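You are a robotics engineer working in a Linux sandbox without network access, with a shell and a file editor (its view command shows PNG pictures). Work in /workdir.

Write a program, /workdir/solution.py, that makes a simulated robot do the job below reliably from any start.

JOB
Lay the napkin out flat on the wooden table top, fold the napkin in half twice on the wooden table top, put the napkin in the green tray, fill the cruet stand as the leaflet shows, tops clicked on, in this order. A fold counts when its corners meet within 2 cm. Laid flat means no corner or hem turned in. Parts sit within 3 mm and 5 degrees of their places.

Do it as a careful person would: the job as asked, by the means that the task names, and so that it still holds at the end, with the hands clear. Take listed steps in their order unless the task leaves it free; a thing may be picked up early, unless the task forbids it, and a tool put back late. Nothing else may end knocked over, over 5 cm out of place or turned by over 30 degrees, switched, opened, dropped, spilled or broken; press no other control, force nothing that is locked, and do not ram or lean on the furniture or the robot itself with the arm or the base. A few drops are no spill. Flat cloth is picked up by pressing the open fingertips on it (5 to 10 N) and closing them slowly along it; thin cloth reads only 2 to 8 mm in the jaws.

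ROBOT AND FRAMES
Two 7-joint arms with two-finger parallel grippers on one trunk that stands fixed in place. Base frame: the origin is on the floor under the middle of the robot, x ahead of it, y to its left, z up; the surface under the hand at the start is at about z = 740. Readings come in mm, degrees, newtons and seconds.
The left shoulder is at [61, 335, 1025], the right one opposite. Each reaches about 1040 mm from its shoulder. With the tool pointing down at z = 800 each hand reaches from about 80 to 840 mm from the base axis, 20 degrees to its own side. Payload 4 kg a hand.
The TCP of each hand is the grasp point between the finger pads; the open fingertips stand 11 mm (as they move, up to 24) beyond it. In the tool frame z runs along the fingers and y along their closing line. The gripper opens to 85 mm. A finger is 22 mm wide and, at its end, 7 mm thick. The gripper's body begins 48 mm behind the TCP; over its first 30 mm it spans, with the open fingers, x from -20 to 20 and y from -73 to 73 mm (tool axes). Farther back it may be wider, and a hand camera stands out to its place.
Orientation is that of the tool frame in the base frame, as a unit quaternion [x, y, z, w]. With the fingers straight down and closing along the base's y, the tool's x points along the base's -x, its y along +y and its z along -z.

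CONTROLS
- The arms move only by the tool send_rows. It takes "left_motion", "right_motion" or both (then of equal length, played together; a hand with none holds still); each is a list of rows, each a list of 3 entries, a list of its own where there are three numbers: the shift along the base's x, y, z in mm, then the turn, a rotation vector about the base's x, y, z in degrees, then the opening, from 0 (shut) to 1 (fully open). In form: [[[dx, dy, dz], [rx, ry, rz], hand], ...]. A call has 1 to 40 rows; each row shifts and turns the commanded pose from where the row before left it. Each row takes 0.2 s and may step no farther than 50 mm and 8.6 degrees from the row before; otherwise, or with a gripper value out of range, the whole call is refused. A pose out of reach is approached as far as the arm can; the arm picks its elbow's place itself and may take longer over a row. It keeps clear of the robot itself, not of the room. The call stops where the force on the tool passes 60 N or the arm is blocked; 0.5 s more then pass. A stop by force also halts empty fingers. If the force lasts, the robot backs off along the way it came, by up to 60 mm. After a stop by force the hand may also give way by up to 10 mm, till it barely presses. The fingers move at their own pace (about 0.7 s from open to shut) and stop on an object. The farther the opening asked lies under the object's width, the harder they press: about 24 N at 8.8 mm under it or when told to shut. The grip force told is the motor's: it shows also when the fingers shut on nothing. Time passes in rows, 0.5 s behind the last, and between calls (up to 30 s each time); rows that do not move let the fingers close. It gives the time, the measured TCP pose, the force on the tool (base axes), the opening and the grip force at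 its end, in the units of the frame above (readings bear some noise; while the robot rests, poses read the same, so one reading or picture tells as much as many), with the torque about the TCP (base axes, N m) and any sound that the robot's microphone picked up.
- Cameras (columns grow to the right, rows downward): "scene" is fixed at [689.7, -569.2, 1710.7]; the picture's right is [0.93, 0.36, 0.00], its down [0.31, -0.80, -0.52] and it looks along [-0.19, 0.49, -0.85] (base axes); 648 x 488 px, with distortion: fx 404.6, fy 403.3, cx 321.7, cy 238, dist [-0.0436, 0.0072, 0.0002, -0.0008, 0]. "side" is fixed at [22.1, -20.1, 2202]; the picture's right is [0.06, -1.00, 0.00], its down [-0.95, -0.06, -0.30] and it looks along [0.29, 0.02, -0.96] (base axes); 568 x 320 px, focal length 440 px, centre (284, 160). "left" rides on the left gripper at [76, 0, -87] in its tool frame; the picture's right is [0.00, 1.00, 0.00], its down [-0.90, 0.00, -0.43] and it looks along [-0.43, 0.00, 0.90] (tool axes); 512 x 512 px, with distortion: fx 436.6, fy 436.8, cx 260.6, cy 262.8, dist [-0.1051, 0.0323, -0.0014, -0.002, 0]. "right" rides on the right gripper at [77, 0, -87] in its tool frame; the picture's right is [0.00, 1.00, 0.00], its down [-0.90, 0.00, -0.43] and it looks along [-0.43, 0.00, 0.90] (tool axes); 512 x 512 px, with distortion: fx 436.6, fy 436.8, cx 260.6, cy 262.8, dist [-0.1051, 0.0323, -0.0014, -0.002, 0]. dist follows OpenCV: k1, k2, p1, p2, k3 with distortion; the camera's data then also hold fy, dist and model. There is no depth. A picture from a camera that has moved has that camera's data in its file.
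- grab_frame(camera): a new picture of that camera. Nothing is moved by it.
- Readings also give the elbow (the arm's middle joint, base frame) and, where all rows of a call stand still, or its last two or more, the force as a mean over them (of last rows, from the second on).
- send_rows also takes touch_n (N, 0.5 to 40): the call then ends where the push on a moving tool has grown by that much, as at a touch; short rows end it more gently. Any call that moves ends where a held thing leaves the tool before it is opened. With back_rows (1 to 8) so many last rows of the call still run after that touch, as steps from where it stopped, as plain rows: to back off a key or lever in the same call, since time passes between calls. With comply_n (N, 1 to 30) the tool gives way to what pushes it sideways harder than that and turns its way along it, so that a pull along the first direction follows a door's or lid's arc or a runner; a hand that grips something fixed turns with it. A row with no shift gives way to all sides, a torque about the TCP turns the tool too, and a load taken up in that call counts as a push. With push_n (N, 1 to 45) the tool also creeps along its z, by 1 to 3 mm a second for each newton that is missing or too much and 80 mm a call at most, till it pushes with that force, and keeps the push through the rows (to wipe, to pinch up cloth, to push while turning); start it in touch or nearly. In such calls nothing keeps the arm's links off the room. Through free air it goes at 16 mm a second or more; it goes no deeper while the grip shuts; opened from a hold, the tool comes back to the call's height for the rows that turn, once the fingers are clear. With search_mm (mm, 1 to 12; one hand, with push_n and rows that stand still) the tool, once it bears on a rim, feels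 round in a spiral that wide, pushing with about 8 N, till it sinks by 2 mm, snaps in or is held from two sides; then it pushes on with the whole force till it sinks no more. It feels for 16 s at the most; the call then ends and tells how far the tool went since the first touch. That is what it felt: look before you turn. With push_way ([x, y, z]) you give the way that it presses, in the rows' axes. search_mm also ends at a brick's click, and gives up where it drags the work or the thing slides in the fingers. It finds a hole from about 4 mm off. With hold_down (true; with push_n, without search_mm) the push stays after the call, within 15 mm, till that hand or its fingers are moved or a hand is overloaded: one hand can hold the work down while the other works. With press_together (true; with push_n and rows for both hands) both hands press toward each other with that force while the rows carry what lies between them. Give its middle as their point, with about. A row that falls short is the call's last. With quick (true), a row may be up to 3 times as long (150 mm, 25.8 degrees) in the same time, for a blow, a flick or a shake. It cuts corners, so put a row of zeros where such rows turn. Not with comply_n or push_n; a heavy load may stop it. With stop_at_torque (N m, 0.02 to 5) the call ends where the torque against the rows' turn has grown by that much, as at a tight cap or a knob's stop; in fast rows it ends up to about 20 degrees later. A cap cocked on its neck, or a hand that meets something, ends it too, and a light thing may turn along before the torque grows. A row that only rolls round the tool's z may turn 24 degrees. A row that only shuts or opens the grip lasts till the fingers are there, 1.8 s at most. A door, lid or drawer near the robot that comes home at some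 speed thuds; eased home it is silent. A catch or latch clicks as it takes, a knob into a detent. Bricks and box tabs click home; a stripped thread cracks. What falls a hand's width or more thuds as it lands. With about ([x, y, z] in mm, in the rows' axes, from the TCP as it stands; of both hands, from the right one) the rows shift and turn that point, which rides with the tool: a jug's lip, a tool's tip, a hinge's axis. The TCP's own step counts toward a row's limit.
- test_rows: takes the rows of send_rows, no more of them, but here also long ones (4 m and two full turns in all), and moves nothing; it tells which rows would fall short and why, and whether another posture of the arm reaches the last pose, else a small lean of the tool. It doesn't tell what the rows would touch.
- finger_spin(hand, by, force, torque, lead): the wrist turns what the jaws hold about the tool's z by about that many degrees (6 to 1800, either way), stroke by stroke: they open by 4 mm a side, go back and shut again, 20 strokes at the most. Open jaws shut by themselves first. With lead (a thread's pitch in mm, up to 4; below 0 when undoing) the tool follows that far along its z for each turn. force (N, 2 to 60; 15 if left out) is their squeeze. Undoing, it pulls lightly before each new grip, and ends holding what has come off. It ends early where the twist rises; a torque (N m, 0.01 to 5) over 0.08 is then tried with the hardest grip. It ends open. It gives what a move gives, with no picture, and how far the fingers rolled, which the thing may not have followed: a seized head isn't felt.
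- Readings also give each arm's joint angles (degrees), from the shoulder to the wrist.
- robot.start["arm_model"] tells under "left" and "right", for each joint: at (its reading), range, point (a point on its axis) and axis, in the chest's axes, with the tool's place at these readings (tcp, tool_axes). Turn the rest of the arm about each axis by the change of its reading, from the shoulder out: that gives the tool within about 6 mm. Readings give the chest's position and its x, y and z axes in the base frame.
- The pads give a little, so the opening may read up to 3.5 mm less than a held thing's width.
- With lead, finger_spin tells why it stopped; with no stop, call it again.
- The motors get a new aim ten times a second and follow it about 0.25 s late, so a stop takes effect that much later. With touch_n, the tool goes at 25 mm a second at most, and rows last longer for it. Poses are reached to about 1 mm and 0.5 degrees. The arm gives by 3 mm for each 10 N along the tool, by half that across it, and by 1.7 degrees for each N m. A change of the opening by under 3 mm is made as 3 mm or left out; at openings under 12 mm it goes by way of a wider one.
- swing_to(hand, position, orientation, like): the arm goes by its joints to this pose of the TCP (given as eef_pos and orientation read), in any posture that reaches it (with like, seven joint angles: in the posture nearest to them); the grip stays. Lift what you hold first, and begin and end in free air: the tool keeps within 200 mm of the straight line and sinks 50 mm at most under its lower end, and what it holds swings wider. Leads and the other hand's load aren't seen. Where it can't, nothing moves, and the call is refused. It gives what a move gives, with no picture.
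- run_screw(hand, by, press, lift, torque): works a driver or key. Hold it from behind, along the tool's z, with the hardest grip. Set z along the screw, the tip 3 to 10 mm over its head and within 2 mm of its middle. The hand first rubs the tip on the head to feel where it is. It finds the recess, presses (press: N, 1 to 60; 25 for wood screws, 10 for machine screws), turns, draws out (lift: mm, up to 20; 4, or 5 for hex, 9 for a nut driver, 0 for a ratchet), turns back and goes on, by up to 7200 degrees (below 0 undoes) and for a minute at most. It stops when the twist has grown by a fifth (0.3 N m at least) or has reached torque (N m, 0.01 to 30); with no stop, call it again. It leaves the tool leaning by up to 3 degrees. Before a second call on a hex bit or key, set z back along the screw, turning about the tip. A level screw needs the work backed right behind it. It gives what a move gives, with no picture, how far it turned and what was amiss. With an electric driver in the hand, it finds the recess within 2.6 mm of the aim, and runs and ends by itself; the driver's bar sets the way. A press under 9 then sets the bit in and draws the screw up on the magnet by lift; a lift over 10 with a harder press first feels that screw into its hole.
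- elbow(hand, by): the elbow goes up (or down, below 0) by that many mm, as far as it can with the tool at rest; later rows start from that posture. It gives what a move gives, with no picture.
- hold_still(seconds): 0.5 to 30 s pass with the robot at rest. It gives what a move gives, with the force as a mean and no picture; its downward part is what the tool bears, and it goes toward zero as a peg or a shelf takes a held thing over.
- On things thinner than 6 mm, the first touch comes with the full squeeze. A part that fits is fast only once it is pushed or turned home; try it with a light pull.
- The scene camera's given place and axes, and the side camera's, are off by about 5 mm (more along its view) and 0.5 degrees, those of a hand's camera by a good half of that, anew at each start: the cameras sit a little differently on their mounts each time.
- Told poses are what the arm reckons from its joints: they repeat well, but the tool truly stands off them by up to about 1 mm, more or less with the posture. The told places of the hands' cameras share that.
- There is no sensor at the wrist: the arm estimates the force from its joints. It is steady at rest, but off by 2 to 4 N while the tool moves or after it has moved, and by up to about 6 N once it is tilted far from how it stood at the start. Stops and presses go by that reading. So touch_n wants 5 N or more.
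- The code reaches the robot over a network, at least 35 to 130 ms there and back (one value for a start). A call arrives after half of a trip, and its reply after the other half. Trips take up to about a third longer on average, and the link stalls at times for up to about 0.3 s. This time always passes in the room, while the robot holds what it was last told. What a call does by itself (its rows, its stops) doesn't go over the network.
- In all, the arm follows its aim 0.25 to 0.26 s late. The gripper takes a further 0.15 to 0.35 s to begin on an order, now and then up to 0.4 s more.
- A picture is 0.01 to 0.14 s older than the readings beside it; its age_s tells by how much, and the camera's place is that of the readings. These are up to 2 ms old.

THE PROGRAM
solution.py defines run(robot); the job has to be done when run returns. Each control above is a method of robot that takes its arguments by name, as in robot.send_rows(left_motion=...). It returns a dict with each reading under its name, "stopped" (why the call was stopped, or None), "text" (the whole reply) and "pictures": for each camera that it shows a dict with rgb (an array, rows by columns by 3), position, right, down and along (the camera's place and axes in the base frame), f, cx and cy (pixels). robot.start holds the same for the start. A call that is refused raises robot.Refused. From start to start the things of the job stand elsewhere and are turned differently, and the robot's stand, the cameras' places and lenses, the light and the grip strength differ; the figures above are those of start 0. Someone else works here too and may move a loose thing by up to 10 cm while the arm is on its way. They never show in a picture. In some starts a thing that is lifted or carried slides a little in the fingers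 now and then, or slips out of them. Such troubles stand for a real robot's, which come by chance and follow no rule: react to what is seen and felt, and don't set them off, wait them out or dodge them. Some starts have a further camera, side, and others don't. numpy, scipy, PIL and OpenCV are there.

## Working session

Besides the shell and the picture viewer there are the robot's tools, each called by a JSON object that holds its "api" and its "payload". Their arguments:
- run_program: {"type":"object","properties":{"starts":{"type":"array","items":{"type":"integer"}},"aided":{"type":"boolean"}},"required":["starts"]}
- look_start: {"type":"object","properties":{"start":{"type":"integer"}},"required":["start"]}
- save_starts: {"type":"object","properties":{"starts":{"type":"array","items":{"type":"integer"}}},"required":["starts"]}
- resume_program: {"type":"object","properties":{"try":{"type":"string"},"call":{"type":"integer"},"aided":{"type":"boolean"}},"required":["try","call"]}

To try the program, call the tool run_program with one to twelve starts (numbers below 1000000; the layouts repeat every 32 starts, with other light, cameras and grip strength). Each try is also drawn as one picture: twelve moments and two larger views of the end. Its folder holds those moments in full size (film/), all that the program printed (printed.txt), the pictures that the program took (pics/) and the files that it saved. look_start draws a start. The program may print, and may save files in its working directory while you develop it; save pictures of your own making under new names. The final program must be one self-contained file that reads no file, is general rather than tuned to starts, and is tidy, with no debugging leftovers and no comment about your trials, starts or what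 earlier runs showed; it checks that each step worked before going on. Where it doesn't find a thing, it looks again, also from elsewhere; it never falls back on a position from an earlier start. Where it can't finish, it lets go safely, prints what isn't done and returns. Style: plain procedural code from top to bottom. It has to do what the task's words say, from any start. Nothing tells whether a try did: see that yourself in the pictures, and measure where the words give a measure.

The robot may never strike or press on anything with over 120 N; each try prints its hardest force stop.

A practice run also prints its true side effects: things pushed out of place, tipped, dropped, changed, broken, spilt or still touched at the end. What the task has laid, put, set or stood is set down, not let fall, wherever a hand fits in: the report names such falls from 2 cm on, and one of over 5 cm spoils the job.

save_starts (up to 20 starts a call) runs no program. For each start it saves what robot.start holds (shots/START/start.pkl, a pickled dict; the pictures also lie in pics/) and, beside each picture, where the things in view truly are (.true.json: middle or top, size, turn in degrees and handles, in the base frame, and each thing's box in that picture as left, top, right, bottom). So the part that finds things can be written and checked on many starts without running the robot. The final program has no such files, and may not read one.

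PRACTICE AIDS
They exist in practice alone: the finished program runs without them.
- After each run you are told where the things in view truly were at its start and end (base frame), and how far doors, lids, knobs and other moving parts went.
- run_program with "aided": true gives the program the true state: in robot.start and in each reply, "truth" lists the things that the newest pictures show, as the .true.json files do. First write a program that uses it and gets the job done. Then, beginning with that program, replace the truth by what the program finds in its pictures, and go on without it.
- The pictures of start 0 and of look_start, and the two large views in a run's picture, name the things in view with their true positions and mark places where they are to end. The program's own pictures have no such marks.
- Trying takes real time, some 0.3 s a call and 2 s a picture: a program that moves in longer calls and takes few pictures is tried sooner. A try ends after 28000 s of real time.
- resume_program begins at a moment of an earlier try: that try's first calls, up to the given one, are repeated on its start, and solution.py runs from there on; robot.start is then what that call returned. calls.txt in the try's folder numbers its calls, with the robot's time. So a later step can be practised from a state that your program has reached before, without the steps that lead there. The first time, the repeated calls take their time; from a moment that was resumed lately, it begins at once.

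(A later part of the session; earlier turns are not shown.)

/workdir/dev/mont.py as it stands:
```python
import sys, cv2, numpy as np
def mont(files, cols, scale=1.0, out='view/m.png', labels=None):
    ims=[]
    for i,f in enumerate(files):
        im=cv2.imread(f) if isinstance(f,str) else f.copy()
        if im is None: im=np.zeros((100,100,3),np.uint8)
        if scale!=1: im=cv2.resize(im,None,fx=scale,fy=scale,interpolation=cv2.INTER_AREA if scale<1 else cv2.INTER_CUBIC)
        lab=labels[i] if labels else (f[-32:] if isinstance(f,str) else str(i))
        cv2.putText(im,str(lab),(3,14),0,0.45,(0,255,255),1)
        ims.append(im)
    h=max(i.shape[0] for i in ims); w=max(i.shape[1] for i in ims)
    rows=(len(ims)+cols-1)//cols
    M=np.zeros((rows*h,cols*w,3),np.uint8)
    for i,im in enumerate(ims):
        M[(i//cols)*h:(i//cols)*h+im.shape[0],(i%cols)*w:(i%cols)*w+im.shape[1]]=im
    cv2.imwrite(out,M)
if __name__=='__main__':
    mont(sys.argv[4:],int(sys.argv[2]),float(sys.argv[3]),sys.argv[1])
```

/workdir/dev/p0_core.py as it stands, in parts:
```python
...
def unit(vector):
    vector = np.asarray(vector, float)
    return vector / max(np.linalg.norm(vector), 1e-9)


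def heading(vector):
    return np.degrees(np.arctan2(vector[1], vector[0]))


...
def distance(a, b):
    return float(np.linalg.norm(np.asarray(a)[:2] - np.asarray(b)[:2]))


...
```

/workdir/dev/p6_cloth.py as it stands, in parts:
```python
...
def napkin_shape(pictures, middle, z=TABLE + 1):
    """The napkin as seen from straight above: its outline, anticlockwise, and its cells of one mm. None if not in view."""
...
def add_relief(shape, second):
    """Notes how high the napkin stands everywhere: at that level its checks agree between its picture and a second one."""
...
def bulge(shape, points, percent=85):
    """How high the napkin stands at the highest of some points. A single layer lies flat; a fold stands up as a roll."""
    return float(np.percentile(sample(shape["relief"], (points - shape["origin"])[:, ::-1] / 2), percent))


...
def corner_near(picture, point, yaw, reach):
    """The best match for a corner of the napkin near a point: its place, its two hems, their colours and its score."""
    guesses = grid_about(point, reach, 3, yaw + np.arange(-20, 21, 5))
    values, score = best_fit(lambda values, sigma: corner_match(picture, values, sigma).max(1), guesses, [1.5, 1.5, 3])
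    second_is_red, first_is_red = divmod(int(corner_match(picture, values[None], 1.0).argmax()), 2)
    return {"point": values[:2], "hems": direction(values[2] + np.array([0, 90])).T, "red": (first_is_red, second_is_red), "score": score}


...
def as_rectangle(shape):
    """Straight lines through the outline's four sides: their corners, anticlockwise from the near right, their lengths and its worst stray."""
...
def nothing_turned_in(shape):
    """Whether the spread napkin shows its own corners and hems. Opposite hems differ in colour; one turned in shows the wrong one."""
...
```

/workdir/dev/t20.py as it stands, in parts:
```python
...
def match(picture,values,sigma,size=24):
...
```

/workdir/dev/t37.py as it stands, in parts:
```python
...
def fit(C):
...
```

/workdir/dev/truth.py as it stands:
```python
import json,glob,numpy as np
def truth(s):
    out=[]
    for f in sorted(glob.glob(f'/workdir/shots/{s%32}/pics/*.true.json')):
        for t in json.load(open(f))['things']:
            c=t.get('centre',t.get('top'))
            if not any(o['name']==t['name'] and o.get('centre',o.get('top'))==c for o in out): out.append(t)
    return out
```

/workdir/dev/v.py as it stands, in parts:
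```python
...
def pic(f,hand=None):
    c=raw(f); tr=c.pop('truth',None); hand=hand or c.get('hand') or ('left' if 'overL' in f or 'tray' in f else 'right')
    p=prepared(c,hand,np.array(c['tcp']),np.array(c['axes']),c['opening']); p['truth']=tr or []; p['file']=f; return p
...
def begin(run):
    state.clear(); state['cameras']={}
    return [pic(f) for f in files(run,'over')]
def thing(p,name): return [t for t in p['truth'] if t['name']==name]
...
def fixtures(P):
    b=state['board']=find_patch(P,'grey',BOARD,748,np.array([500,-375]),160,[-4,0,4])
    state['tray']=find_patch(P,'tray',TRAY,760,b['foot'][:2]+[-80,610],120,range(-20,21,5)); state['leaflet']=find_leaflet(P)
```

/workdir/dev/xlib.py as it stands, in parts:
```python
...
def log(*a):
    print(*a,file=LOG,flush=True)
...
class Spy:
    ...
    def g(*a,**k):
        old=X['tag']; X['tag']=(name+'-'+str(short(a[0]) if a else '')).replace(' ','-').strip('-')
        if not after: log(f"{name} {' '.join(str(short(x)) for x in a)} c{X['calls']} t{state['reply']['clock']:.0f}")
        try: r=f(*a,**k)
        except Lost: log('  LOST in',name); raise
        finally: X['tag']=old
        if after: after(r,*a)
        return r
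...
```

View /workdir/view/a.png

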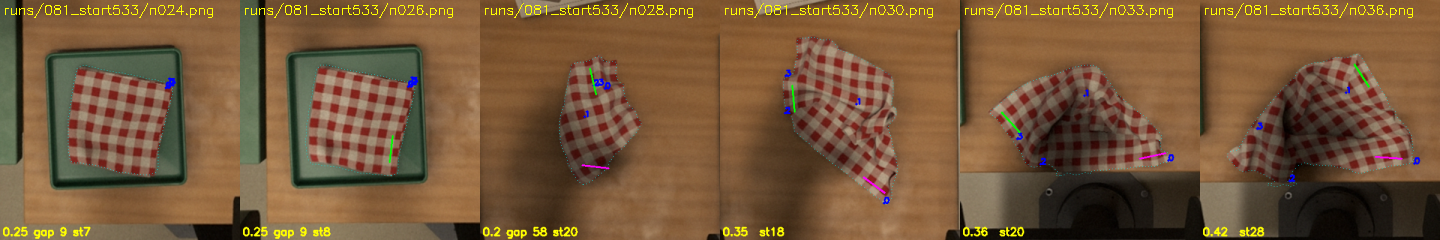

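```bash
cd /workdir/dev; cat > t39.py <<'EOF'
from v import *
import re
from t37 import fit
from multiprocessing import Pool
def shapes(d,least=0.9):
    run=d.split('/')[-1]; P=begin(run); fixtures(P)
    for l in open(d+'/log.txt'):
        m=re.match(r'  SEE n(\d+).png ([\d.]+)',l)
        if m and float(m[2])>least:
            f=glob.glob(d+f'/x{m[1]}*.png')[0]; g=glob.glob(d+f'/x{int(m[1])+1:03d}*.png')
            if not g: continue
            p=pic(f); T=thing(p,'napkin')[0]; C=np.array(T['own_corners']); s=napkin_shape([p],C[:,:2].mean(0)); s['picture']=p; add_relief(s,pic(g[0])); s['C']=C; s['id']=f'{d[-3:]}:{m[1]} {m[2]}'
            yield s
def one(d):
    out=[]
    for s in shapes(d):
        corners,sides,stray=as_rectangle(s); line=s['outline']; e,_=fit(s['C']); t=''
        tips=[line[np.argmax(line@unit(c-corners.mean(0)))] for c in corners]
        for i,c in enumerate(corners):
            k=np.argmin(np.linalg.norm(s['C'][:,:2]-c,axis=1)); o=unit(c-corners.mean(0))
            b=bulge(s,tips[i]-o*9+np.mgrid[-4:5:2,-4:5:2].reshape(2,-1).T,50); cn=corner_near(s['picture'],c,heading(corners[(i+1)%4]-c),9)
            t+=f" |c{k} e{e[k]:2.0f} tip@{distance(tips[i],s['C'][k]):2.0f} in{(c-tips[i])@o:3.0f} b{b:2.0f} s{cn['score']:.2f} L{(tips[(i+1)%4]-tips[i])@unit(corners[(i+1)%4]-c):3.0f}"
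        out.append(s['id']+(' F' if nothing_turned_in(s) else ' -')+t)
    return out
if __name__=='__main__':
    D=[d for r in sys.argv[1:] for d in sorted(glob.glob(f'/workdir/runs/{r}*'))]
    for o in Pool(8).map(one,D): print('\n'.join(o))
EOF
nproc; time python3 t39.py 071_start48[025] 071_start492 081_start51[258] 081_start52[013] 2>&1 | cut -c1-200
```

```text
2
multiprocessing.pool.RemoteTraceback: 
"""
Traceback (most recent call last):
  File "/workdir/dev/t39.py", line 16, in one
    for s in shapes(d):
             ~~~~~~^^^
  File "/workdir/dev/t39.py", line 6, in shapes
    run=d.split('/')[-1]; P=begin(run); fixtures(P)
                                        ~~~~~~~~^^^
  File "/workdir/dev/v.py", line 26, in fixtures
    b=state['board']=find_patch(P,'grey',BOARD,748,np.array([500,-375]),160,[-4,0,4])
                     ~~~~~~~~~~^^^^^^^^^^^^^^^^^^^^^^^^^^^^^^^^^^^^^^^^^^^^^^^^^^^^^^
  File "<string>", line 747, in find_patch
  File "<string>", line 747, in <genexpr>
RuntimeError: sequence argument must have length equal to input rank
"""

The above exception was the direct cause of the following exception:

Traceback (most recent call last):
  File "/workdir/dev/t39.py", line 27, in <module>
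    for o in Pool(8).map(one,D): print('\n'.join(o))
             ~~~~~~~~~~~^^^^^^^
RuntimeError: sequence argument must have length equal to input rank
real	0m6.132s
user	0m8.987s
sys	0m0.671s
```

```bash
cd /workdir/dev; ls ../runs/081_start520 | head -20; cat p4_survey.py | sed -n 1,125p
```

```text
calls.txt
film
film.png
h009.png
h011.png
h013.png
h015.png
h017.png
h019.png
h021.png
h024.png
h027.png
h030.png
h033.png
h036.png
h039.png
h041.png
h044.png
h047.png
h050.png


# ---------------------------------------------------------------- keeping track of things

# The least score at which a thing counts as seen.
SURE = {"cruet": 0.4, "shaker": 0.42, "top": 0.62, "pourer": 0.5, "stand": 0.16}
# Places over the table, from the board's middle, from which the right camera looks for things.
VIEWPOINTS = [(40, -220), (40, 120), (-90, -60), (190, -120), (-90, -330), (20, 330), (190, -380)]
REST = {"left": np.array([480.0, 400.0, 1050.0]), "right": np.array([480.0, -430.0, 1050.0])}


def wound_up(hand):
    joints = reading(hand, "joint angles")
    return min(joints[1], joints[5]) < 0 or abs(joints[4]) > 100


def unwind(hand, point, axes):
    """Takes an arm by its joints into a plain posture; False if it finds no way there."""
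    try:
        state["reply"] = state["robot"].swing_to(hand=hand, position=point.tolist(), like=[0, 20, 0, 80, 0, 80, 0],
                                                 orientation=Rotation.from_matrix(axes).as_quat().tolist())
    except state["robot"].Refused:
        return False
    return True


def rest(hand):
    """Takes an empty hand to its place of rest, and its arm back to a plain posture if it has wound itself up."""
    state["grip"][hand] = FULL_OPENING
    stuck = travel(hand, REST[hand], tool_axes(0.0))
    if stuck:
        withdraw(hand, max(1020 - position(hand)[2], 0))
    if (stuck or wound_up(hand)) and position(hand)[2] > 960:
        if any(unwind(hand, REST[hand] + [3 * lean, 0, 3 * lean], tool_axes(0.0, (lean, 0))) for lean in (0, 15, 30, 45, 60)):
            travel(hand, REST[hand], tool_axes(0.0))


def view_from(hand, xy, away=490.0, yaw=None):
    """A picture of a place on the table from as nearly straight above as the arm allows."""
    state["grip"][hand] = FULL_OPENING
    outward = direction(bearing(hand, xy))
    for tilt in sorted(range(-45, 46, 5), key=abs):
        lean = -outward * tilt
        pose = looking_down(at_height(xy, TABLE) - away * tool_axes(0.0, lean)[:, 2], heading(outward) if yaw is None else yaw, lean)
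        if comfortable(hand, *pose) and hand_room([pose], FULL_OPENING) > 20 and not travel(hand, *pose):
            break
    return look(hand)


def view_aslant(hand, picture):
    """A second picture of what a picture shows, from some way to one side."""
    aim = on_level(picture, [picture["cx"], picture["cy"]], TABLE)[0]
    for side in (90, 45, 270, 135, 315, 0, 180, 225):
        along = turn(at_height(direction(side + 90), 0) * 20) @ picture["along"]
        pose = looking_down(aim - along * 520, 0.0, unit(along[:2]) * np.degrees(np.arccos(-along[2])))
        if comfortable(hand, *pose) and hand_room([pose], FULL_OPENING) > 20 and not travel(hand, *pose):
            break
    return look(hand)


def look_closely(point, yaw, ignore=(), load=None):
    """A slanting picture of a point from the nearest that has room, with the camera on the side `yaw` if it can be."""
    poses = []
    for aside in sorted(range(-180, 180, 30), key=abs):
        for away in (170, 230):
            axes = tool_axes(yaw + aside)
            for _ in range(3):
                axes = eased("right", point - axes @ [-40, 0, away], axes)[1]
            pose = point - axes @ [-40, 0, away], axes
            if comfortable("right", *pose):
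                too_steep = unit(pose[0] + axes @ CAMERA_IN_TOOL - point)[2] > direction(14)[0]
                poses.append((min(hand_room([pose], state["grip"]["right"], ignore, load), 20) - 8 * too_steep, pose))
    for _, pose in sorted(poses, key=lambda entry: -entry[0])[:6]:
        stopped = travel("right", *pose, ignore=ignore, load=load)
        if stopped != OUT_OF_REACH:
            if stopped and load is not None:
                raise Lost
            return look("right")
    raise Unfinished("a thing lies out of the right hand's reach")


def without_placed(picture):
    """The picture, with the parts that are in their places blanked out."""
    clear = picture["clear"].copy()
    for name in state["placed"]:
        rims = [circles([seat_of(name)], radius_of(name), seat_of(name)[2] + up)[0] for up in (0, height_of(name))]
        cv2.fillConvexPoly(clear, cv2.convexHull(project(picture, np.vstack(rims)).astype(np.int32)), 0)
    return dict(picture, clear=clear)


def sightings(pictures, name):
    """The places where the pictures show a loose part of this name's kind, the surest first."""
    pictures = [without_placed(picture) for picture in pictures]
    places = [middle_of(name)[:2]] if name in state else []
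    places += [place for picture in pictures for place in likely_places(picture, name)]
    avoid = [(state["stand"]["foot"], STAND[0] / 2)] if "stand" in state and KINDS[name] in ("top", "pourer") else []
    found = []
    for part in find_part(pictures, name, places, avoid):
        part["middle"] = part["foot"] + part["axis"] * MIDDLE[KINDS[name]]
        if part["score"] > SURE[KINDS[name]] and all(distance(part["middle"], other["middle"]) > 16 for other in found):
            found.append(part)
    return found


def twin_of(name):
    return next((other for other in KINDS if other != name and KINDS[other] == KINDS[name] and name.split()[1] == other.split()[1]
                 and KINDS[name] in ("top", "pourer")), None)


def note_parts(pictures):
    """Notes where the pictures show the parts that are still loose."""
    loose = [name for name in KINDS if name not in state["placed"]]
    for name in loose:
        twins = [other for other in loose if other in (name, twin_of(name))]
        if name == twins[0]:
            found = sightings(pictures, name)
            for other in twins:
                state.pop(other, None)
            state.update(zip(twins, found))


def note_stand(stand):
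    """Keeps the count of the wells as the stand is seen anew."""
    if "stand" in state:
        stand["yaw"] = state["stand"]["yaw"] + wrap(stand["yaw"] - state["stand"]["yaw"], 90)
```

```bash
cd /workdir/dev; head -20 t32.py | cut -c1-260; sed -n 125,207p p4_survey.py
```

```text
from t30 import *
def load(f):
    d=os.path.dirname(f); state.clear(); state['cameras']={}
    P=[pic(g) for g in sorted(glob.glob(d+'/x*first_look.png'))]; fixtures(P)
for run in sys.argv[1:]:
    cur=None
    for f,C,T in fold_pics(run):
        d=os.path.dirname(f)
        if d!=cur: cur=d; load(f)
        ff=[g for g in sorted(glob.glob(d+'/x*fold_first*.png')) if g<f][-1]; g=[g for g in sorted(glob.glob(d+'/x*see_napkin.png')) if g<ff][-1]
        p=pic(g); S=napkin_shape([p],np.array(thing(p,'napkin')[0]['centre'][:2])); c=as_rectangle(S)[0]; red=corner_near(p,c[2],heading(c[3]-c[2]),9)['red']
        p=pic(f[:-4]+'png'); tray=distance(T['centre'],state['tray']['foot'])<80
        S=napkin_shape([p],np.array(T['centre'][:2]),TABLE+(9 if tray else 1)); S['picture']=p; c=as_rectangle(S)[0]; k=int(np.argmin(np.linalg.norm(c-np.median(C[:,:2],axis=0),axis=1)))
        print(f.split('start')[1][:8],'tray' if tray else '',k,red,f"gap {max(distance(a,b) for a in C for b in C):.0f} est {corner_gap(S,red,k):.0f}",in_tray(S) if tray else '')
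        stand["yaw"] = state["stand"]["yaw"] + wrap(stand["yaw"] - state["stand"]["yaw"], 90)
    state["stand"] = stand
    for name in state["placed"]:
        state[name] = {"foot": seat_of(name), "axis": UP}


def survey(wanted=(), pictures=()):
    """Looks over the table, and on from other places as long as a wanted thing is missing."""
    pictures = list(pictures)
    for count, offset in enumerate(VIEWPOINTS, 1):
        pictures.append(view_from("right", state["board"]["foot"][:2] + offset))
        if count >= 2:
            stand = search_stand(pictures)
            if stand["score"] > SURE["stand"]:
                note_stand(stand)
            note_parts(pictures)
            if all(name in state for name in wanted):
                return pictures
    raise Unfinished("not found: " + ", ".join(name for name in wanted if name not in state))


def first_look():
    """Finds the board, the tray and the leaflet from high above, then all the loose things."""
    follow(path_to({"left": (np.array([450.0, 200.0, 1200.0]), tool_axes(bearing("left", [450, 200]))),
                    "right": (np.array([450.0, -450.0, 1200.0]), tool_axes(bearing("right", [450, -450])))}))
    for hand in HANDS:
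        raise_elbow(hand)
    pictures = []
    for x, left, right in ((570, 130, -500), (600, 230, -380), (570, 40, -600)):
        follow(path_to({"left": looking_down(np.array([x, left, 1400.0])), "right": looking_down(np.array([x, right, 1400.0]))}))
        pictures += [look(hand) for hand in HANDS]
        state["board"] = find_patch(pictures, "grey", BOARD, TABLE + BOARD[2], np.array([500, -375]), 200, (-4, 0, 4))
        near = state["board"]["foot"][:2] + [-80, 610]
        state["tray"] = find_patch(pictures, "tray", TRAY, TABLE + TRAY[2] - 2, near, 150, range(-30, 31, 5))
        state["leaflet"] = find_leaflet(pictures)
        if all(state[name]["score"] > 0.45 for name in ("board", "tray", "leaflet")):
            break
    else:
        raise Unfinished("the board, the tray or the leaflet was not found")
    rest("left")
    survey((), pictures)


def locate(name, yaw):
    """Fixes the place of a loose part from close by; searches for it if it is no longer where it was."""
    state["grip"]["right"] = FULL_OPENING
    for _ in range(5):
        if name not in state:
            survey([name])
        expected, twin = middle_of(name), twin_of(name)
        found = sightings([look_closely(expected, yaw)], name)
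        if twin in state and len(found) == 1 and distance(found[0]["middle"], middle_of(twin)) < 12 < distance(found[0]["middle"], expected):
            found = []
        if not found:
            del state[name]
            yaw += 75
            continue
        found.sort(key=lambda part: distance(part["middle"], expected))
        state[name] = found[0]
        if len(found) > 1 and twin and twin not in state["placed"]:
            state[twin] = found[1]
        if distance(found[0]["middle"], expected) < 35:
            return
    raise Unfinished(f"the {name} was not found")


def locate_stand(yaw, ignore=(), load=None):
    """Fixes the stand's place from close by; with a load in the hand it only notes a clear change."""
    for _ in range(4):
        expected = state["stand"]
        pictures = [look_closely(expected["foot"] + UP * (STAND[2] + 40 * bool(state["placed"])), yaw, ignore, load)]
        stand = find_stand(pictures, grid_about(expected["foot"], 8, 4, expected["yaw"] + np.arange(-4, 5, 4)))
        wider = find_stand(pictures, grid_about(expected["foot"], 112, 7, range(0, 90, 9))) if stand["score"] < 0.22 else stand
        if wider["score"] > max(stand["score"] + 0.05, SURE["stand"]):
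            note_stand(wider)
        elif stand["score"] > SURE["stand"] or load is not None:
            if load is None:
                note_stand(stand)
            return
        else:
            survey()
            yaw += 60
    raise Unfinished("the stand was not found")
```

```bash
cd /workdir/dev; sed -i "s|run=d.split('/')\[-1\]; P=begin(run); fixtures(P)|state.clear(); state['cameras']={}; fixtures([pic(g) for g in sorted(glob.glob(d+'/x*first_look.png'))])|; s/Pool(8)/Pool(2)/" t39.py; time python3 t39.py 071_start48[025] 071_start492 081_start51[258] 081_start52[013] 2>&1 | cut -c1-200
```

```text
480:014 0.93 - |c0 e 2 tip@ 4 in  9 b 0 s0.80 L304 |c3 e 9 tip@ 3 in -0 b 3 s0.67 L275 |c2 e25 tip@ 4 in  6 b 3 s0.39 L294 |c1 e 9 tip@ 4 in  2 b 2 s0.72 L305
480:016 0.96 F |c0 e 3 tip@ 5 in  4 b 1 s0.80 L303 |c3 e 6 tip@ 4 in  1 b 4 s0.75 L299 |c2 e 3 tip@ 4 in  4 b 3 s0.43 L302 |c1 e 1 tip@ 3 in  2 b 1 s0.71 L304
480:018 0.97 F |c0 e 2 tip@ 5 in  4 b-1 s0.78 L303 |c3 e 2 tip@ 3 in -0 b 2 s0.79 L300 |c2 e10 tip@ 3 in -2 b 3 s0.50 L312 |c1 e 2 tip@ 3 in  3 b 1 s0.70 L306
480:020 0.99 F |c0 e 1 tip@ 4 in  5 b 0 s0.80 L308 |c3 e 1 tip@ 3 in  0 b 3 s0.76 L301 |c2 e 7 tip@ 4 in -0 b 2 s0.50 L310 |c1 e 1 tip@ 3 in  2 b 1 s0.73 L306
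482:017 0.92 - |c0 e 6 tip@ 3 in  9 b 0 s0.80 L298 |c3 e69 tip@11 in 16 b 7 s0.20 L246 |c2 e 6 tip@ 4 in 12 b 5 s0.14 L303 |c1 e 3 tip@ 3 in  1 b17 s0.69 L309
482:020 0.94 - |c0 e 3 tip@ 4 in  7 b 0 s0.80 L309 |c3 e37 tip@ 7 in 14 b15 s0.40 L276 |c2 e 5 tip@ 4 in  5 b 3 s0.26 L299 |c1 e 4 tip@ 2 in -1 b30 s0.74 L304
482:025 0.92 - |c0 e 9 tip@ 3 in  9 b 1 s0.77 L289 |c3 e15 tip@ 4 in  9 b 5 s0.44 L288 |c2 e 8 tip@ 3 in  5 b 2 s0.55 L301 |c1 e35 tip@ 6 in 18 b 6 s0.18 L280
482:028 0.93 - |c0 e 6 tip@ 3 in 10 b 3 s0.77 L288 |c3 e28 tip@ 5 in  6 b 7 s0.58 L288 |c2 e 0 tip@ 5 in  5 b 2 s0.57 L305 |c1 e 6 tip@ 3 in 11 b 3 s0.33 L297
482:031 0.92 - |c0 e17 tip@ 1 in 13 b 1 s0.32 L283 |c3 e30 tip@ 4 in 12 b 6 s0.41 L285 |c2 e 2 tip@ 5 in  6 b 2 s0.56 L305 |c1 e15 tip@ 3 in  8 b 3 s0.30 L281
482:034 0.97 F |c0 e14 tip@ 4 in  8 b-2 s0.38 L310 |c3 e 6 tip@ 4 in  1 b 4 s0.77 L296 |c2 e 6 tip@ 4 in  5 b 0 s0.49 L308 |c1 e 1 tip@ 2 in  4 b 2 s0.57 L293
482:037 0.97 F |c0 e14 tip@ 4 in  7 b10 s0.39 L310 |c3 e 3 tip@ 3 in  2 b 3 s0.80 L303 |c2 e 2 tip@ 5 in  5 b 1 s0.52 L306 |c1 e 1 tip@ 3 in  4 b 2 s0.57 L292
485:014 0.91 - |c0 e16 tip@ 8 in 10 b 8 s0.26 L276 |c3 e20 tip@ 4 in 30 b 3 s0.13 L287 |c2 e 9 tip@ 6 in  7 b 7 s0.50 L293 |c1 e42 tip@ 7 in 12 b 1 s0.31 L270
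485:017 0.93 - |c0 e13 tip@ 4 in  9 b-1 s0.29 L283 |c3 e16 tip@ 2 in 24 b 3 s0.13 L301 |c2 e 3 tip@ 6 in  6 b 4 s0.57 L293 |c1 e36 tip@ 7 in 13 b-1 s0.26 L278
485:020 0.95 - |c0 e 4 tip@ 3 in  7 b25 s0.34 L301 |c3 e 6 tip@ 4 in  4 b 3 s0.64 L306 |c2 e 2 tip@ 6 in  2 b 3 s0.60 L306 |c1 e21 tip@ 7 in  3 b 2 s0.61 L288
485:023 0.96 F |c0 e 4 tip@ 8 in 10 b24 s0.66 L300 |c3 e17 tip@ 2 in  3 b 2 s0.64 L306 |c2 e 4 tip@ 5 in  2 b 4 s0.59 L304 |c1 e 5 tip@ 6 in  3 b 2 s0.62 L295
492:012 0.95 - |c0 e 1 tip@ 6 in  6 b 7 s0.65 L296 |c3 e28 tip@ 4 in 15 b 8 s0.28 L283 |c2 e 0 tip@ 6 in  5 b 2 s0.58 L305 |c1 e 1 tip@ 3 in -2 b 1 s0.77 L302
492:014 0.98 - |c0 e 2 tip@ 3 in  5 b-1 s0.86 L295 |c3 e20 tip@ 5 in 11 b 8 s0.31 L298 |c2 e 2 tip@ 6 in  5 b 2 s0.58 L306 |c1 e 2 tip@ 2 in -2 b 1 s0.79 L306
492:016 0.99 - |c0 e 2 tip@ 3 in  5 b-2 s0.85 L313 |c3 e16 tip@24 in 12 b 5 s0.37 L283 |c2 e 2 tip@ 6 in  4 b 2 s0.58 L306 |c1 e 2 tip@ 2 in -2 b 1 s0.79 L306
492:018 0.98 - |c0 e 2 tip@ 2 in  6 b-3 s0.85 L311 |c3 e17 tip@23 in  9 b 5 s0.39 L283 |c2 e 3 tip@ 5 in  5 b 2 s0.61 L308 |c1 e 2 tip@ 2 in -2 b 1 s0.77 L306
492:021 0.99 - |c0 e 2 tip@ 2 in -1 b 0 s0.84 L312 |c3 e18 tip@23 in 10 b 5 s0.42 L281 |c2 e 3 tip@ 6 in  5 b 2 s0.65 L307 |c1 e 2 tip@ 3 in -1 b 1 s0.81 L306
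492:024 0.98 - |c0 e 3 tip@ 2 in -3 b-0 s0.85 L311 |c3 e20 tip@23 in 11 b 5 s0.35 L281 |c2 e 3 tip@ 6 in  4 b 2 s0.62 L306 |c1 e 2 tip@ 2 in -1 b 0 s0.80 L308
492:027 0.99 - |c0 e 5 tip@ 2 in -5 b-0 s0.87 L308 |c3 e21 tip@20 in 11 b 5 s0.35 L281 |c2 e 4 tip@ 6 in  3 b 2 s0.62 L308 |c1 e 1 tip@ 2 in  0 b 2 s0.78 L313
492:029 0.95 - |c3 e10 tip@ 3 in 19 b 6 s0.27 L296 |c2 e32 tip@ 5 in 10 b10 s0.53 L274 |c1 e 8 tip@ 4 in  2 b 2 s0.59 L310 |c0 e 4 tip@ 1 in  2 b 1 s0.85 L305
492:031 0.96 - |c3 e 8 tip@ 3 in 19 b 7 s0.26 L294 |c2 e24 tip@ 6 in 10 b13 s0.42 L284 |c1 e 5 tip@ 5 in  3 b 2 s0.70 L307 |c0 e 4 tip@ 2 in  1 b 1 s0.85 L303
492:034 0.97 - |c3 e 7 tip@19 in 21 b 8 s0.27 L279 |c2 e 6 tip@ 9 in 10 b 6 s0.37 L292 |c1 e15 tip@ 4 in  2 b 2 s0.68 L310 |c0 e 6 tip@ 0 in -1 b 2 s0.69 L312
492:037 0.98 - |c3 e16 tip@ 4 in 15 b 7 s0.27 L294 |c2 e 2 tip@ 5 in  2 b 2 s0.58 L310 |c1 e 3 tip@ 4 in  2 b 1 s0.82 L310 |c0 e 2 tip@ 2 in -2 b 0 s0.71 L296
492:040 0.97 - |c3 e 6 tip@23 in 21 b21 s0.27 L284 |c2 e 4 tip@ 4 in  2 b 4 s0.20 L293 |c1 e15 tip@ 5 in  1 b 2 s0.79 L310 |c0 e 6 tip@ 2 in -1 b 1 s0.79 L315
492:043 0.98 - |c3 e15 tip@22 in 19 b 7 s0.25 L286 |c2 e 2 tip@ 1 in -2 b11 s0.37 L311 |c1 e 3 tip@ 4 in  2 b 1 s0.81 L310 |c0 e 2 tip@ 2 in -2 b 1 s0.78 L311
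512:014 0.95 - |c0 e 2 tip@ 3 in  8 b 0 s0.79 L304 |c3 e12 tip@ 5 in  4 b 5 s0.34 L295 |c2 e 3 tip@ 5 in  5 b 1 s0.54 L298 |c1 e 4 tip@ 2 in -0 b 2 s0.76 L305
512:016 0.98 F |c0 e 2 tip@ 3 in  6 b 2 s0.80 L303 |c3 e 7 tip@ 7 in  3 b 5 s0.54 L302 |c2 e 2 tip@ 5 in  5 b 3 s0.67 L308 |c1 e 2 tip@ 2 in  0 b39 s0.76 L305
512:018 0.98 F |c0 e 2 tip@ 3 in  6 b 2 s0.78 L303 |c3 e 2 tip@ 7 in  1 b 1 s0.71 L307 |c2 e 3 tip@ 5 in  4 b 2 s0.70 L308 |c1 e 7 tip@ 2 in -1 b46 s0.77 L305
515:014 0.93 - |c0 e27 tip@ 4 in 12 b22 s0.71 L280 |c3 e 7 tip@ 6 in  0 b 3 s0.46 L302 |c2 e 3 tip@ 1 in  5 b 6 s0.44 L298 |c1 e 9 tip@ 3 in  1 b 4 s0.75 L309
515:016 0.97 F |c0 e 2 tip@ 9 in 10 b20 s0.77 L303 |c3 e 3 tip@ 8 in  3 b 4 s0.66 L304 |c2 e 2 tip@ 2 in  6 b 4 s0.57 L303 |c1 e 7 tip@ 4 in -1 b 2 s0.79 L299
515:018 0.98 F |c0 e 2 tip@10 in 12 b25 s0.75 L304 |c3 e 7 tip@ 5 in  2 b 3 s0.66 L303 |c2 e 2 tip@ 1 in  6 b 7 s0.57 L304 |c1 e 3 tip@ 4 in  0 b 7 s0.78 L303
515:020 0.98 F |c0 e 2 tip@ 5 in  7 b 2 s0.74 L304 |c3 e 7 tip@ 7 in  3 b 3 s0.77 L310 |c2 e 2 tip@ 1 in  4 b 6 s0.62 L305 |c1 e 2 tip@ 4 in  0 b 4 s0.81 L308
515:041 0.95 - |c3 e50 tip@38 in 33 b 1 s0.03 L308 |c2 e25 tip@14 in  9 b13 s0.30 L284 |c1 e18 tip@ 4 in  8 b 4 s0.55 L307 |c0 e 7 tip@ 1 in  3 b 4 s0.74 L258
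515:043 0.94 - |c2 e 6 tip@ 7 in  6 b27 s0.58 L296 |c1 e 7 tip@ 7 in  4 b 4 s0.48 L296 |c0 e 7 tip@ 4 in  5 b 7 s0.55 L282 |c3 e51 tip@24 in 29 b14 s0.17 L291
515:045 0.97 - |c2 e 0 tip@ 5 in  4 b28 s0.61 L308 |c1 e 3 tip@ 6 in  5 b 0 s0.55 L301 |c0 e 4 tip@ 3 in  5 b 4 s0.65 L284 |c3 e51 tip@24 in 28 b11 s0.21 L293
515:047 1.0 - |c2 e 1 tip@ 5 in  4 b 0 s0.60 L307 |c1 e 4 tip@ 5 in  4 b 0 s0.57 L301 |c0 e 3 tip@ 2 in  5 b 4 s0.69 L302 |c3 e42 tip@22 in 26 b 6 s0.25 L284
515:049 1.0 - |c2 e 1 tip@ 6 in  4 b 0 s0.63 L307 |c1 e 0 tip@ 7 in  4 b 0 s0.65 L309 |c0 e 1 tip@ 3 in  3 b 5 s0.83 L305 |c3 e41 tip@23 in 25 b 8 s0.24 L283
515:052 0.97 - |c2 e 1 tip@ 7 in  4 b-2 s0.59 L308 |c1 e 1 tip@ 6 in  3 b 3 s0.66 L306 |c0 e 1 tip@ 3 in  3 b 6 s0.79 L305 |c3 e42 tip@24 in 26 b 5 s0.15 L283
518:013 0.94 - |c0 e 2 tip@ 3 in  8 b-1 s0.85 L307 |c3 e30 tip@ 3 in 12 b 2 s0.49 L273 |c2 e 8 tip@ 7 in  7 b11 s0.42 L297 |c1 e 7 tip@ 4 in -1 b 1 s0.82 L307
518:015 0.98 F |c0 e 2 tip@ 3 in  6 b-2 s0.84 L304 |c3 e18 tip@ 3 in  9 b 1 s0.52 L293 |c2 e 1 tip@ 2 in  6 b 8 s0.55 L306 |c1 e 3 tip@ 4 in -1 b 0 s0.85 L305
518:038 0.94 - |c2 e49 tip@19 in  6 b12 s0.57 L270 |c1 e16 tip@ 2 in  5 b 2 s0.69 L305 |c0 e 6 tip@ 2 in  7 b 4 s0.66 L290 |c3 e23 tip@10 in 25 b-2 s0.20 L294
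518:040 0.94 - |c2 e49 tip@22 in  6 b12 s0.61 L273 |c1 e13 tip@ 3 in  4 b 1 s0.72 L308 |c0 e 5 tip@ 3 in  3 b 3 s0.78 L307 |c3 e17 tip@12 in 19 b 6 s0.41 L290
518:042 0.95 - |c2 e51 tip@23 in  6 b11 s0.59 L274 |c1 e10 tip@ 3 in  3 b 1 s0.72 L308 |c0 e 4 tip@ 3 in  2 b 3 s0.78 L308 |c3 e13 tip@ 9 in 17 b 4 s0.47 L294
518:044 0.94 - |c2 e57 tip@28 in 17 b 8 s0.46 L280 |c1 e 8 tip@ 3 in  7 b 0 s0.72 L305 |c0 e 5 tip@ 2 in -0 b 2 s0.77 L302 |c3 e12 tip@ 7 in 17 b 3 s0.47 L281
520:011 0.94 - |c0 e11 tip@ 3 in 11 b 9 s0.60 L273 |c3 e33 tip@ 6 in 13 b 3 s0.31 L284 |c2 e11 tip@ 4 in  9 b 6 s0.31 L305 |c1 e 5 tip@ 2 in  1 b 2 s0.78 L311
520:013 0.97 - |c0 e 1 tip@ 6 in  9 b 0 s0.76 L298 |c3 e16 tip@ 8 in 13 b 2 s0.31 L294 |c2 e 1 tip@ 3 in  7 b 5 s0.36 L305 |c1 e 2 tip@ 3 in -2 b 2 s0.78 L303
520:015 0.98 - |c0 e 4 tip@ 9 in  9 b 7 s0.77 L299 |c3 e15 tip@ 7 in 12 b 2 s0.31 L305 |c2 e 4 tip@ 4 in  2 b 5 s0.59 L304 |c1 e 3 tip@ 3 in -2 b 2 s0.78 L303
520:017 0.98 - |c0 e 4 tip@ 8 in  6 b-1 s0.79 L296 |c3 e17 tip@ 6 in 12 b 2 s0.28 L305 |c2 e 4 tip@ 4 in  2 b 5 s0.60 L306 |c1 e 3 tip@ 3 in -1 b 2 s0.78 L304
520:019 0.95 - |c3 e66 tip@36 in 32 b 5 s0.17 L260 |c2 e10 tip@ 3 in -2 b 8 s0.37 L291 |c1 e 9 tip@ 4 in  1 b 4 s0.41 L310 |c0 e 2 tip@ 3 in  5 b 0 s0.84 L313
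520:021 0.97 - |c3 e62 tip@40 in 33 b 7 s0.16 L265 |c2 e 8 tip@ 3 in  1 b 8 s0.57 L293 |c1 e 8 tip@ 3 in  1 b 5 s0.43 L312 |c0 e 2 tip@ 2 in  4 b 2 s0.83 L313
520:024 0.96 - |c3 e57 tip@36 in 28 b18 s0.18 L264 |c2 e 6 tip@ 2 in  3 b 8 s0.61 L299 |c1 e 6 tip@ 4 in  1 b 4 s0.58 L311 |c0 e 2 tip@ 1 in  3 b 1 s0.73 L312
520:027 0.97 - |c3 e57 tip@40 in 26 b 8 s0.23 L306 |c2 e 0 tip@ 5 in  3 b 4 s0.66 L307 |c1 e 2 tip@ 3 in  1 b 3 s0.72 L311 |c0 e 2 tip@ 2 in  2 b 1 s0.71 L268
520:030 0.95 - |c3 e64 tip@43 in 19 b 3 s0.32 L310 |c2 e 3 tip@ 6 in  3 b 3 s0.62 L300 |c1 e 4 tip@ 4 in  0 b 3 s0.65 L311 |c0 e 2 tip@ 2 in  2 b 2 s0.75 L267
520:033 0.97 - |c3 e64 tip@44 in 21 b 2 s0.25 L309 |c2 e 1 tip@ 5 in  2 b 3 s0.64 L305 |c1 e 2 tip@ 3 in  1 b 3 s0.71 L312 |c0 e 2 tip@ 2 in  2 b 2 s0.81 L266
520:036 0.91 - |c3 e63 tip@39 in  4 b16 s0.43 L302 |c2 e 7 tip@ 6 in  5 b 4 s0.59 L299 |c1 e 4 tip@ 3 in  2 b 4 s0.66 L311 |c0 e 4 tip@ 2 in  2 b 2 s0.80 L263
520:039 0.97 - |c0 e 7 tip@ 4 in  4 b 1 s0.71 L308 |c3 e27 tip@16 in 19 b11 s0.31 L286 |c2 e 2 tip@ 2 in  4 b 5 s0.63 L304 |c1 e 8 tip@ 1 in  5 b 8 s0.48 L294
520:041 0.97 - |c0 e 3 tip@11 in  9 b21 s0.72 L306 |c3 e50 tip@35 in 23 b14 s0.14 L271 |c2 e 2 tip@ 2 in  2 b 7 s0.63 L305 |c1 e 3 tip@ 2 in  4 b 2 s0.52 L295
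520:044 0.96 - |c0 e 5 tip@ 5 in -1 b 1 s0.70 L310 |c3 e44 tip@31 in 14 b14 s0.37 L272 |c2 e 1 tip@ 3 in  2 b 6 s0.62 L305 |c1 e 5 tip@ 2 in  5 b 3 s0.53 L298
520:047 0.98 - |c0 e 3 tip@ 5 in  2 b 1 s0.72 L302 |c3 e41 tip@24 in 12 b15 s0.50 L279 |c2 e 2 tip@ 3 in  4 b 6 s0.65 L306 |c1 e 2 tip@ 1 in  6 b 2 s0.63 L303
520:050 0.97 - |c0 e 2 tip@ 4 in -2 b-0 s0.77 L302 |c3 e40 tip@24 in 12 b14 s0.49 L278 |c2 e 2 tip@ 3 in  4 b 6 s0.62 L306 |c1 e 1 tip@ 3 in  3 b35 s0.74 L310
521:016 0.93 - |c1 e 2 tip@ 3 in  6 b 5 s0.66 L306 |c0 e 2 tip@ 4 in  2 b 0 s0.80 L257 |c3 e54 tip@12 in 27 b 4 s0.10 L299 |c2 e 1 tip@ 3 in  7 b 1 s0.58 L309
521:019 0.95 - |c1 e 3 tip@ 3 in  5 b-2 s0.59 L305 |c0 e 1 tip@ 4 in  1 b 1 s0.84 L247 |c3 e94 tip@54 in 43 b 5 s0.02 L308 |c2 e 3 tip@ 2 in  7 b 2 s0.57 L302
521:021 0.93 - |c2 e 5 tip@ 2 in  5 b11 s0.64 L296 |c1 e 6 tip@ 5 in  3 b-2 s0.36 L298 |c0 e 5 tip@ 5 in  1 b 0 s0.41 L276 |c3 e38 tip@ 9 in 19 b12 s0.22 L303
521:023 0.97 - |c2 e 2 tip@ 2 in  5 b 0 s0.66 L306 |c1 e 4 tip@ 6 in  7 b-1 s0.39 L300 |c0 e 3 tip@ 6 in  2 b 1 s0.62 L288 |c3 e35 tip@14 in 17 b11 s0.43 L303
521:025 0.98 - |c2 e 2 tip@ 2 in  4 b 1 s0.63 L304 |c1 e 4 tip@ 6 in  7 b 0 s0.41 L301 |c0 e 3 tip@ 5 in  1 b-1 s0.63 L290 |c3 e32 tip@16 in 18 b 7 s0.39 L310
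521:027 0.99 - |c2 e 2 tip@ 2 in  4 b-1 s0.66 L307 |c1 e 1 tip@ 5 in  4 b-0 s0.53 L307 |c0 e 3 tip@ 5 in -0 b 0 s0.80 L291 |c3 e32 tip@16 in 17 b 5 s0.43 L309
521:030 0.99 - |c2 e 3 tip@12 in 11 b 6 s0.68 L309 |c1 e 1 tip@ 5 in  3 b 1 s0.58 L305 |c0 e 2 tip@ 5 in  0 b 2 s0.79 L292 |c3 e31 tip@16 in 17 b 8 s0.48 L300
521:034 0.94 - |c2 e57 tip@29 in  4 b 3 s0.50 L275 |c1 e 8 tip@ 4 in  8 b 0 s0.37 L301 |c0 e 1 tip@ 4 in  4 b 0 s0.74 L304 |c3 e 8 tip@ 2 in 16 b 7 s0.53 L299
521:036 0.95 - |c2 e60 tip@28 in  3 b10 s0.45 L272 |c1 e 5 tip@ 4 in  4 b-0 s0.55 L305 |c0 e 1 tip@ 5 in  3 b 1 s0.72 L303 |c3 e 6 tip@ 1 in 19 b 3 s0.44 L306
521:038 0.93 - |c2 e 2 tip@ 3 in  6 b19 s0.65 L289 |c1 e25 tip@ 4 in  5 b 1 s0.38 L293 |c0 e10 tip@ 5 in  4 b 1 s0.71 L285 |c3 e11 tip@ 2 in 14 b11 s0.46 L306
521:040 0.98 F |c2 e 3 tip@ 6 in  8 b22 s0.72 L307 |c1 e13 tip@ 4 in  5 b 0 s0.49 L298 |c0 e 4 tip@ 5 in  4 b 1 s0.74 L300 |c3 e 7 tip@ 2 in  9 b 8 s0.44 L300
521:042 0.98 F |c2 e 3 tip@ 3 in  5 b21 s0.67 L308 |c1 e 3 tip@ 4 in  5 b 2 s0.54 L305 |c0 e 3 tip@ 5 in  3 b 1 s0.79 L301 |c3 e13 tip@ 2 in  8 b 9 s0.45 L302
523:012 0.95 - |c0 e 3 tip@ 3 in  9 b 4 s0.74 L293 |c3 e38 tip@ 8 in 20 b 5 s0.16 L279 |c2 e 2 tip@ 6 in  4 b 2 s0.55 L303 |c1 e 2 tip@ 1 in -1 b 0 s0.75 L308
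523:014 0.97 - |c0 e 2 tip@ 4 in  9 b 4 s0.73 L287 |c3 e32 tip@ 7 in 17 b 3 s0.22 L296 |c2 e 1 tip@ 6 in  5 b 1 s0.55 L305 |c1 e 3 tip@ 1 in -2 b 1 s0.77 L307
523:016 0.97 F |c0 e 1 tip@ 4 in  3 b 2 s0.76 L299 |c3 e19 tip@ 8 in  9 b 2 s0.48 L306 |c2 e 1 tip@ 6 in  3 b 3 s0.66 L305 |c1 e 2 tip@ 1 in -1 b 1 s0.77 L308
523:036 0.95 - |c0 e 6 tip@ 3 in  7 b 2 s0.64 L306 |c3 e 3 tip@ 3 in  4 b 3 s0.65 L300 |c2 e 8 tip@ 4 in  4 b 3 s0.61 L298 |c1 e21 tip@ 1 in  8 b 3 s0.36 L286
523:039 0.97 F |c0 e 2 tip@ 3 in  5 b 1 s0.64 L307 |c3 e 3 tip@ 3 in  3 b 3 s0.69 L303 |c2 e 3 tip@ 6 in  3 b 2 s0.63 L307 |c1 e11 tip@ 1 in  5 b 1 s0.45 L299
523:042 0.98 F |c0 e 2 tip@ 2 in  3 b 1 s0.72 L307 |c3 e 6 tip@ 2 in  3 b 3 s0.69 L302 |c2 e 0 tip@ 6 in  3 b 2 s0.62 L308 |c1 e 1 tip@ 1 in  2 b 2 s0.60 L308
523:045 0.98 F |c0 e 1 tip@ 2 in  3 b 1 s0.73 L307 |c3 e 5 tip@ 2 in  3 b 3 s0.76 L307 |c2 e 1 tip@ 6 in  2 b 2 s0.60 L308 |c1 e 2 tip@ 1 in  0 b 1 s0.60 L308
real	0m57.341s
user	1m34.707s
sys	0m3.820s
```

```bash
cd /workdir/dev; cat ed.py; grep -n "def plan_view" -A22 p1_look.py; grep -n "def sample" -A8 p1_look.py; grep -n "def find_flat" -A14 p3_find.py; grep -n "def on_table" -A6 p*.py
```

```text
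def edit(f):
    global s,F
    F='/workdir/dev/'+f; s=open(F).read()
def save(): open(F,'w').write(s)
def rep(a,b):
    global s
    assert s.count(a)==1,(s.count(a),a)
    s=s.replace(a,b)
def block(start,end,new):
    global s
    i=s.index(start); j=s.index(end,i) if end else len(s)
    s=s[:i]+new+s[j:]
60:def sample(layer, pixels):
61-    """A layer's values at pixel places; zero outside the picture."""
62-    flat = pixels.reshape(-1, 2).astype(np.float32)
63-    rows = np.resize(flat, (len(flat) // 1024 + 1, 1024, 2))
64-    values = cv2.remap(layer, rows, None, cv2.INTER_LINEAR)
65-    return values.reshape(-1, *layer.shape[2:])[:len(flat)].reshape(*pixels.shape[:-1], *layer.shape[2:])
66-
67-
68-def edge_match(picture, points, tangents, sigma):
154:def find_flat(pictures, edges, guesses, spread, colour=None, level=lambda xy: TABLE):
155-    """The foot and yaw of a level thing with these edges (points, tangents, the way to its coloured side)."""
156-    def score(values, sigma):
157-        frames = turn(np.outer(values[:, 2], -UP))
158-        points = np.c_[values[:, :2], np.zeros(len(values)) + level(values[:, :2])][:, None] + edges[0] @ frames
159-        matches = []
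160-        for picture in pictures:
161-            pixels = project(picture, points)
162-            match = edge_match(picture, points, edges[1] @ frames, sigma)
163-            clear = sample(picture["clear"], pixels) * (1 - sample(softened(picture, "checks", 3.0), pixels))
164-            if colour:
165-                inside, outside = (sample(softened(picture, colour, sigma), project(picture, points + side * edges[2] @ frames))
166-                                   for side in (sigma + 1, -sigma - 1))
167-                match += inside - outside
168-            matches.append((match * clear, clear))
p3_find.py:91:def on_table(points):
p3_find.py-92-    """Whether points lie on the free table top, in front of the leaflet or beside it."""
p3_find.py-93-    table = box_distance(points[..., :2] - state["board"]["foot"][:2] - TABLE_MIDDLE, TABLE_SIZE / 2) < 0
p3_find.py-94-    behind = local(state["leaflet"], points)
p3_find.py-95-    return table & ((behind[..., 0] < 0) | (np.abs(behind[..., 1]) > LEAFLET_WIDTH / 2))
p3_find.py-96-
p3_find.py-97-
```

```bash
cd /workdir/dev; grep -n "def plan_view" -A16 p*.py | cut -c1-190; mkdir -p old/0620; cp p[0-9]*.py old/0620/
```

```text
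p3_find.py:186:def plan_view(pictures, name, middle, reach, z, cell):
p3_find.py-187-    """A cue as seen from straight above, and the places of its cells."""
p3_find.py-188-    offsets = np.arange(-reach, reach + 1, cell)
p3_find.py-189-    places = np.stack(np.meshgrid(middle[0] + offsets, middle[1] + offsets, [z], indexing="ij"), -1)[:, :, 0]
p3_find.py-190-    pixels = [project(picture, places) for picture in pictures]
p3_find.py-191-    clear = [sample(picture["clear"], pixel) for picture, pixel in zip(pictures, pixels)]
p3_find.py-192-    total = sum(sample(softened(picture, name, 1.0), pixel) * seen for picture, pixel, seen in zip(pictures, pixels, clear))
p3_find.py-193-    return total / (sum(clear) + 1e-3), places
p3_find.py-194-
p3_find.py-195-
p3_find.py-196-def find_patch(pictures, colour, size, z, near, reach, yaws):
p3_find.py-197-    """A level rectangle of one colour on the wood, within reach of a point."""
p3_find.py-198-    layer, places = plan_view(pictures, colour, near, reach + 250, z, 5)
p3_find.py-199-    inner, outer = (ndimage.uniform_filter(layer, (size[:2] + margin) // 5) for margin in (0, 60))
p3_find.py-200-    fit = (2.2 * inner - 1.5 * outer) * (np.abs(places[..., :2] - near).max(-1) <= reach)
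p3_find.py-201-    middle = places.reshape(-1, 3)[np.argmax(fit)]
p3_find.py-202-    edges = outline(size[0] / 2, size[1] / 2, z - TABLE)
```

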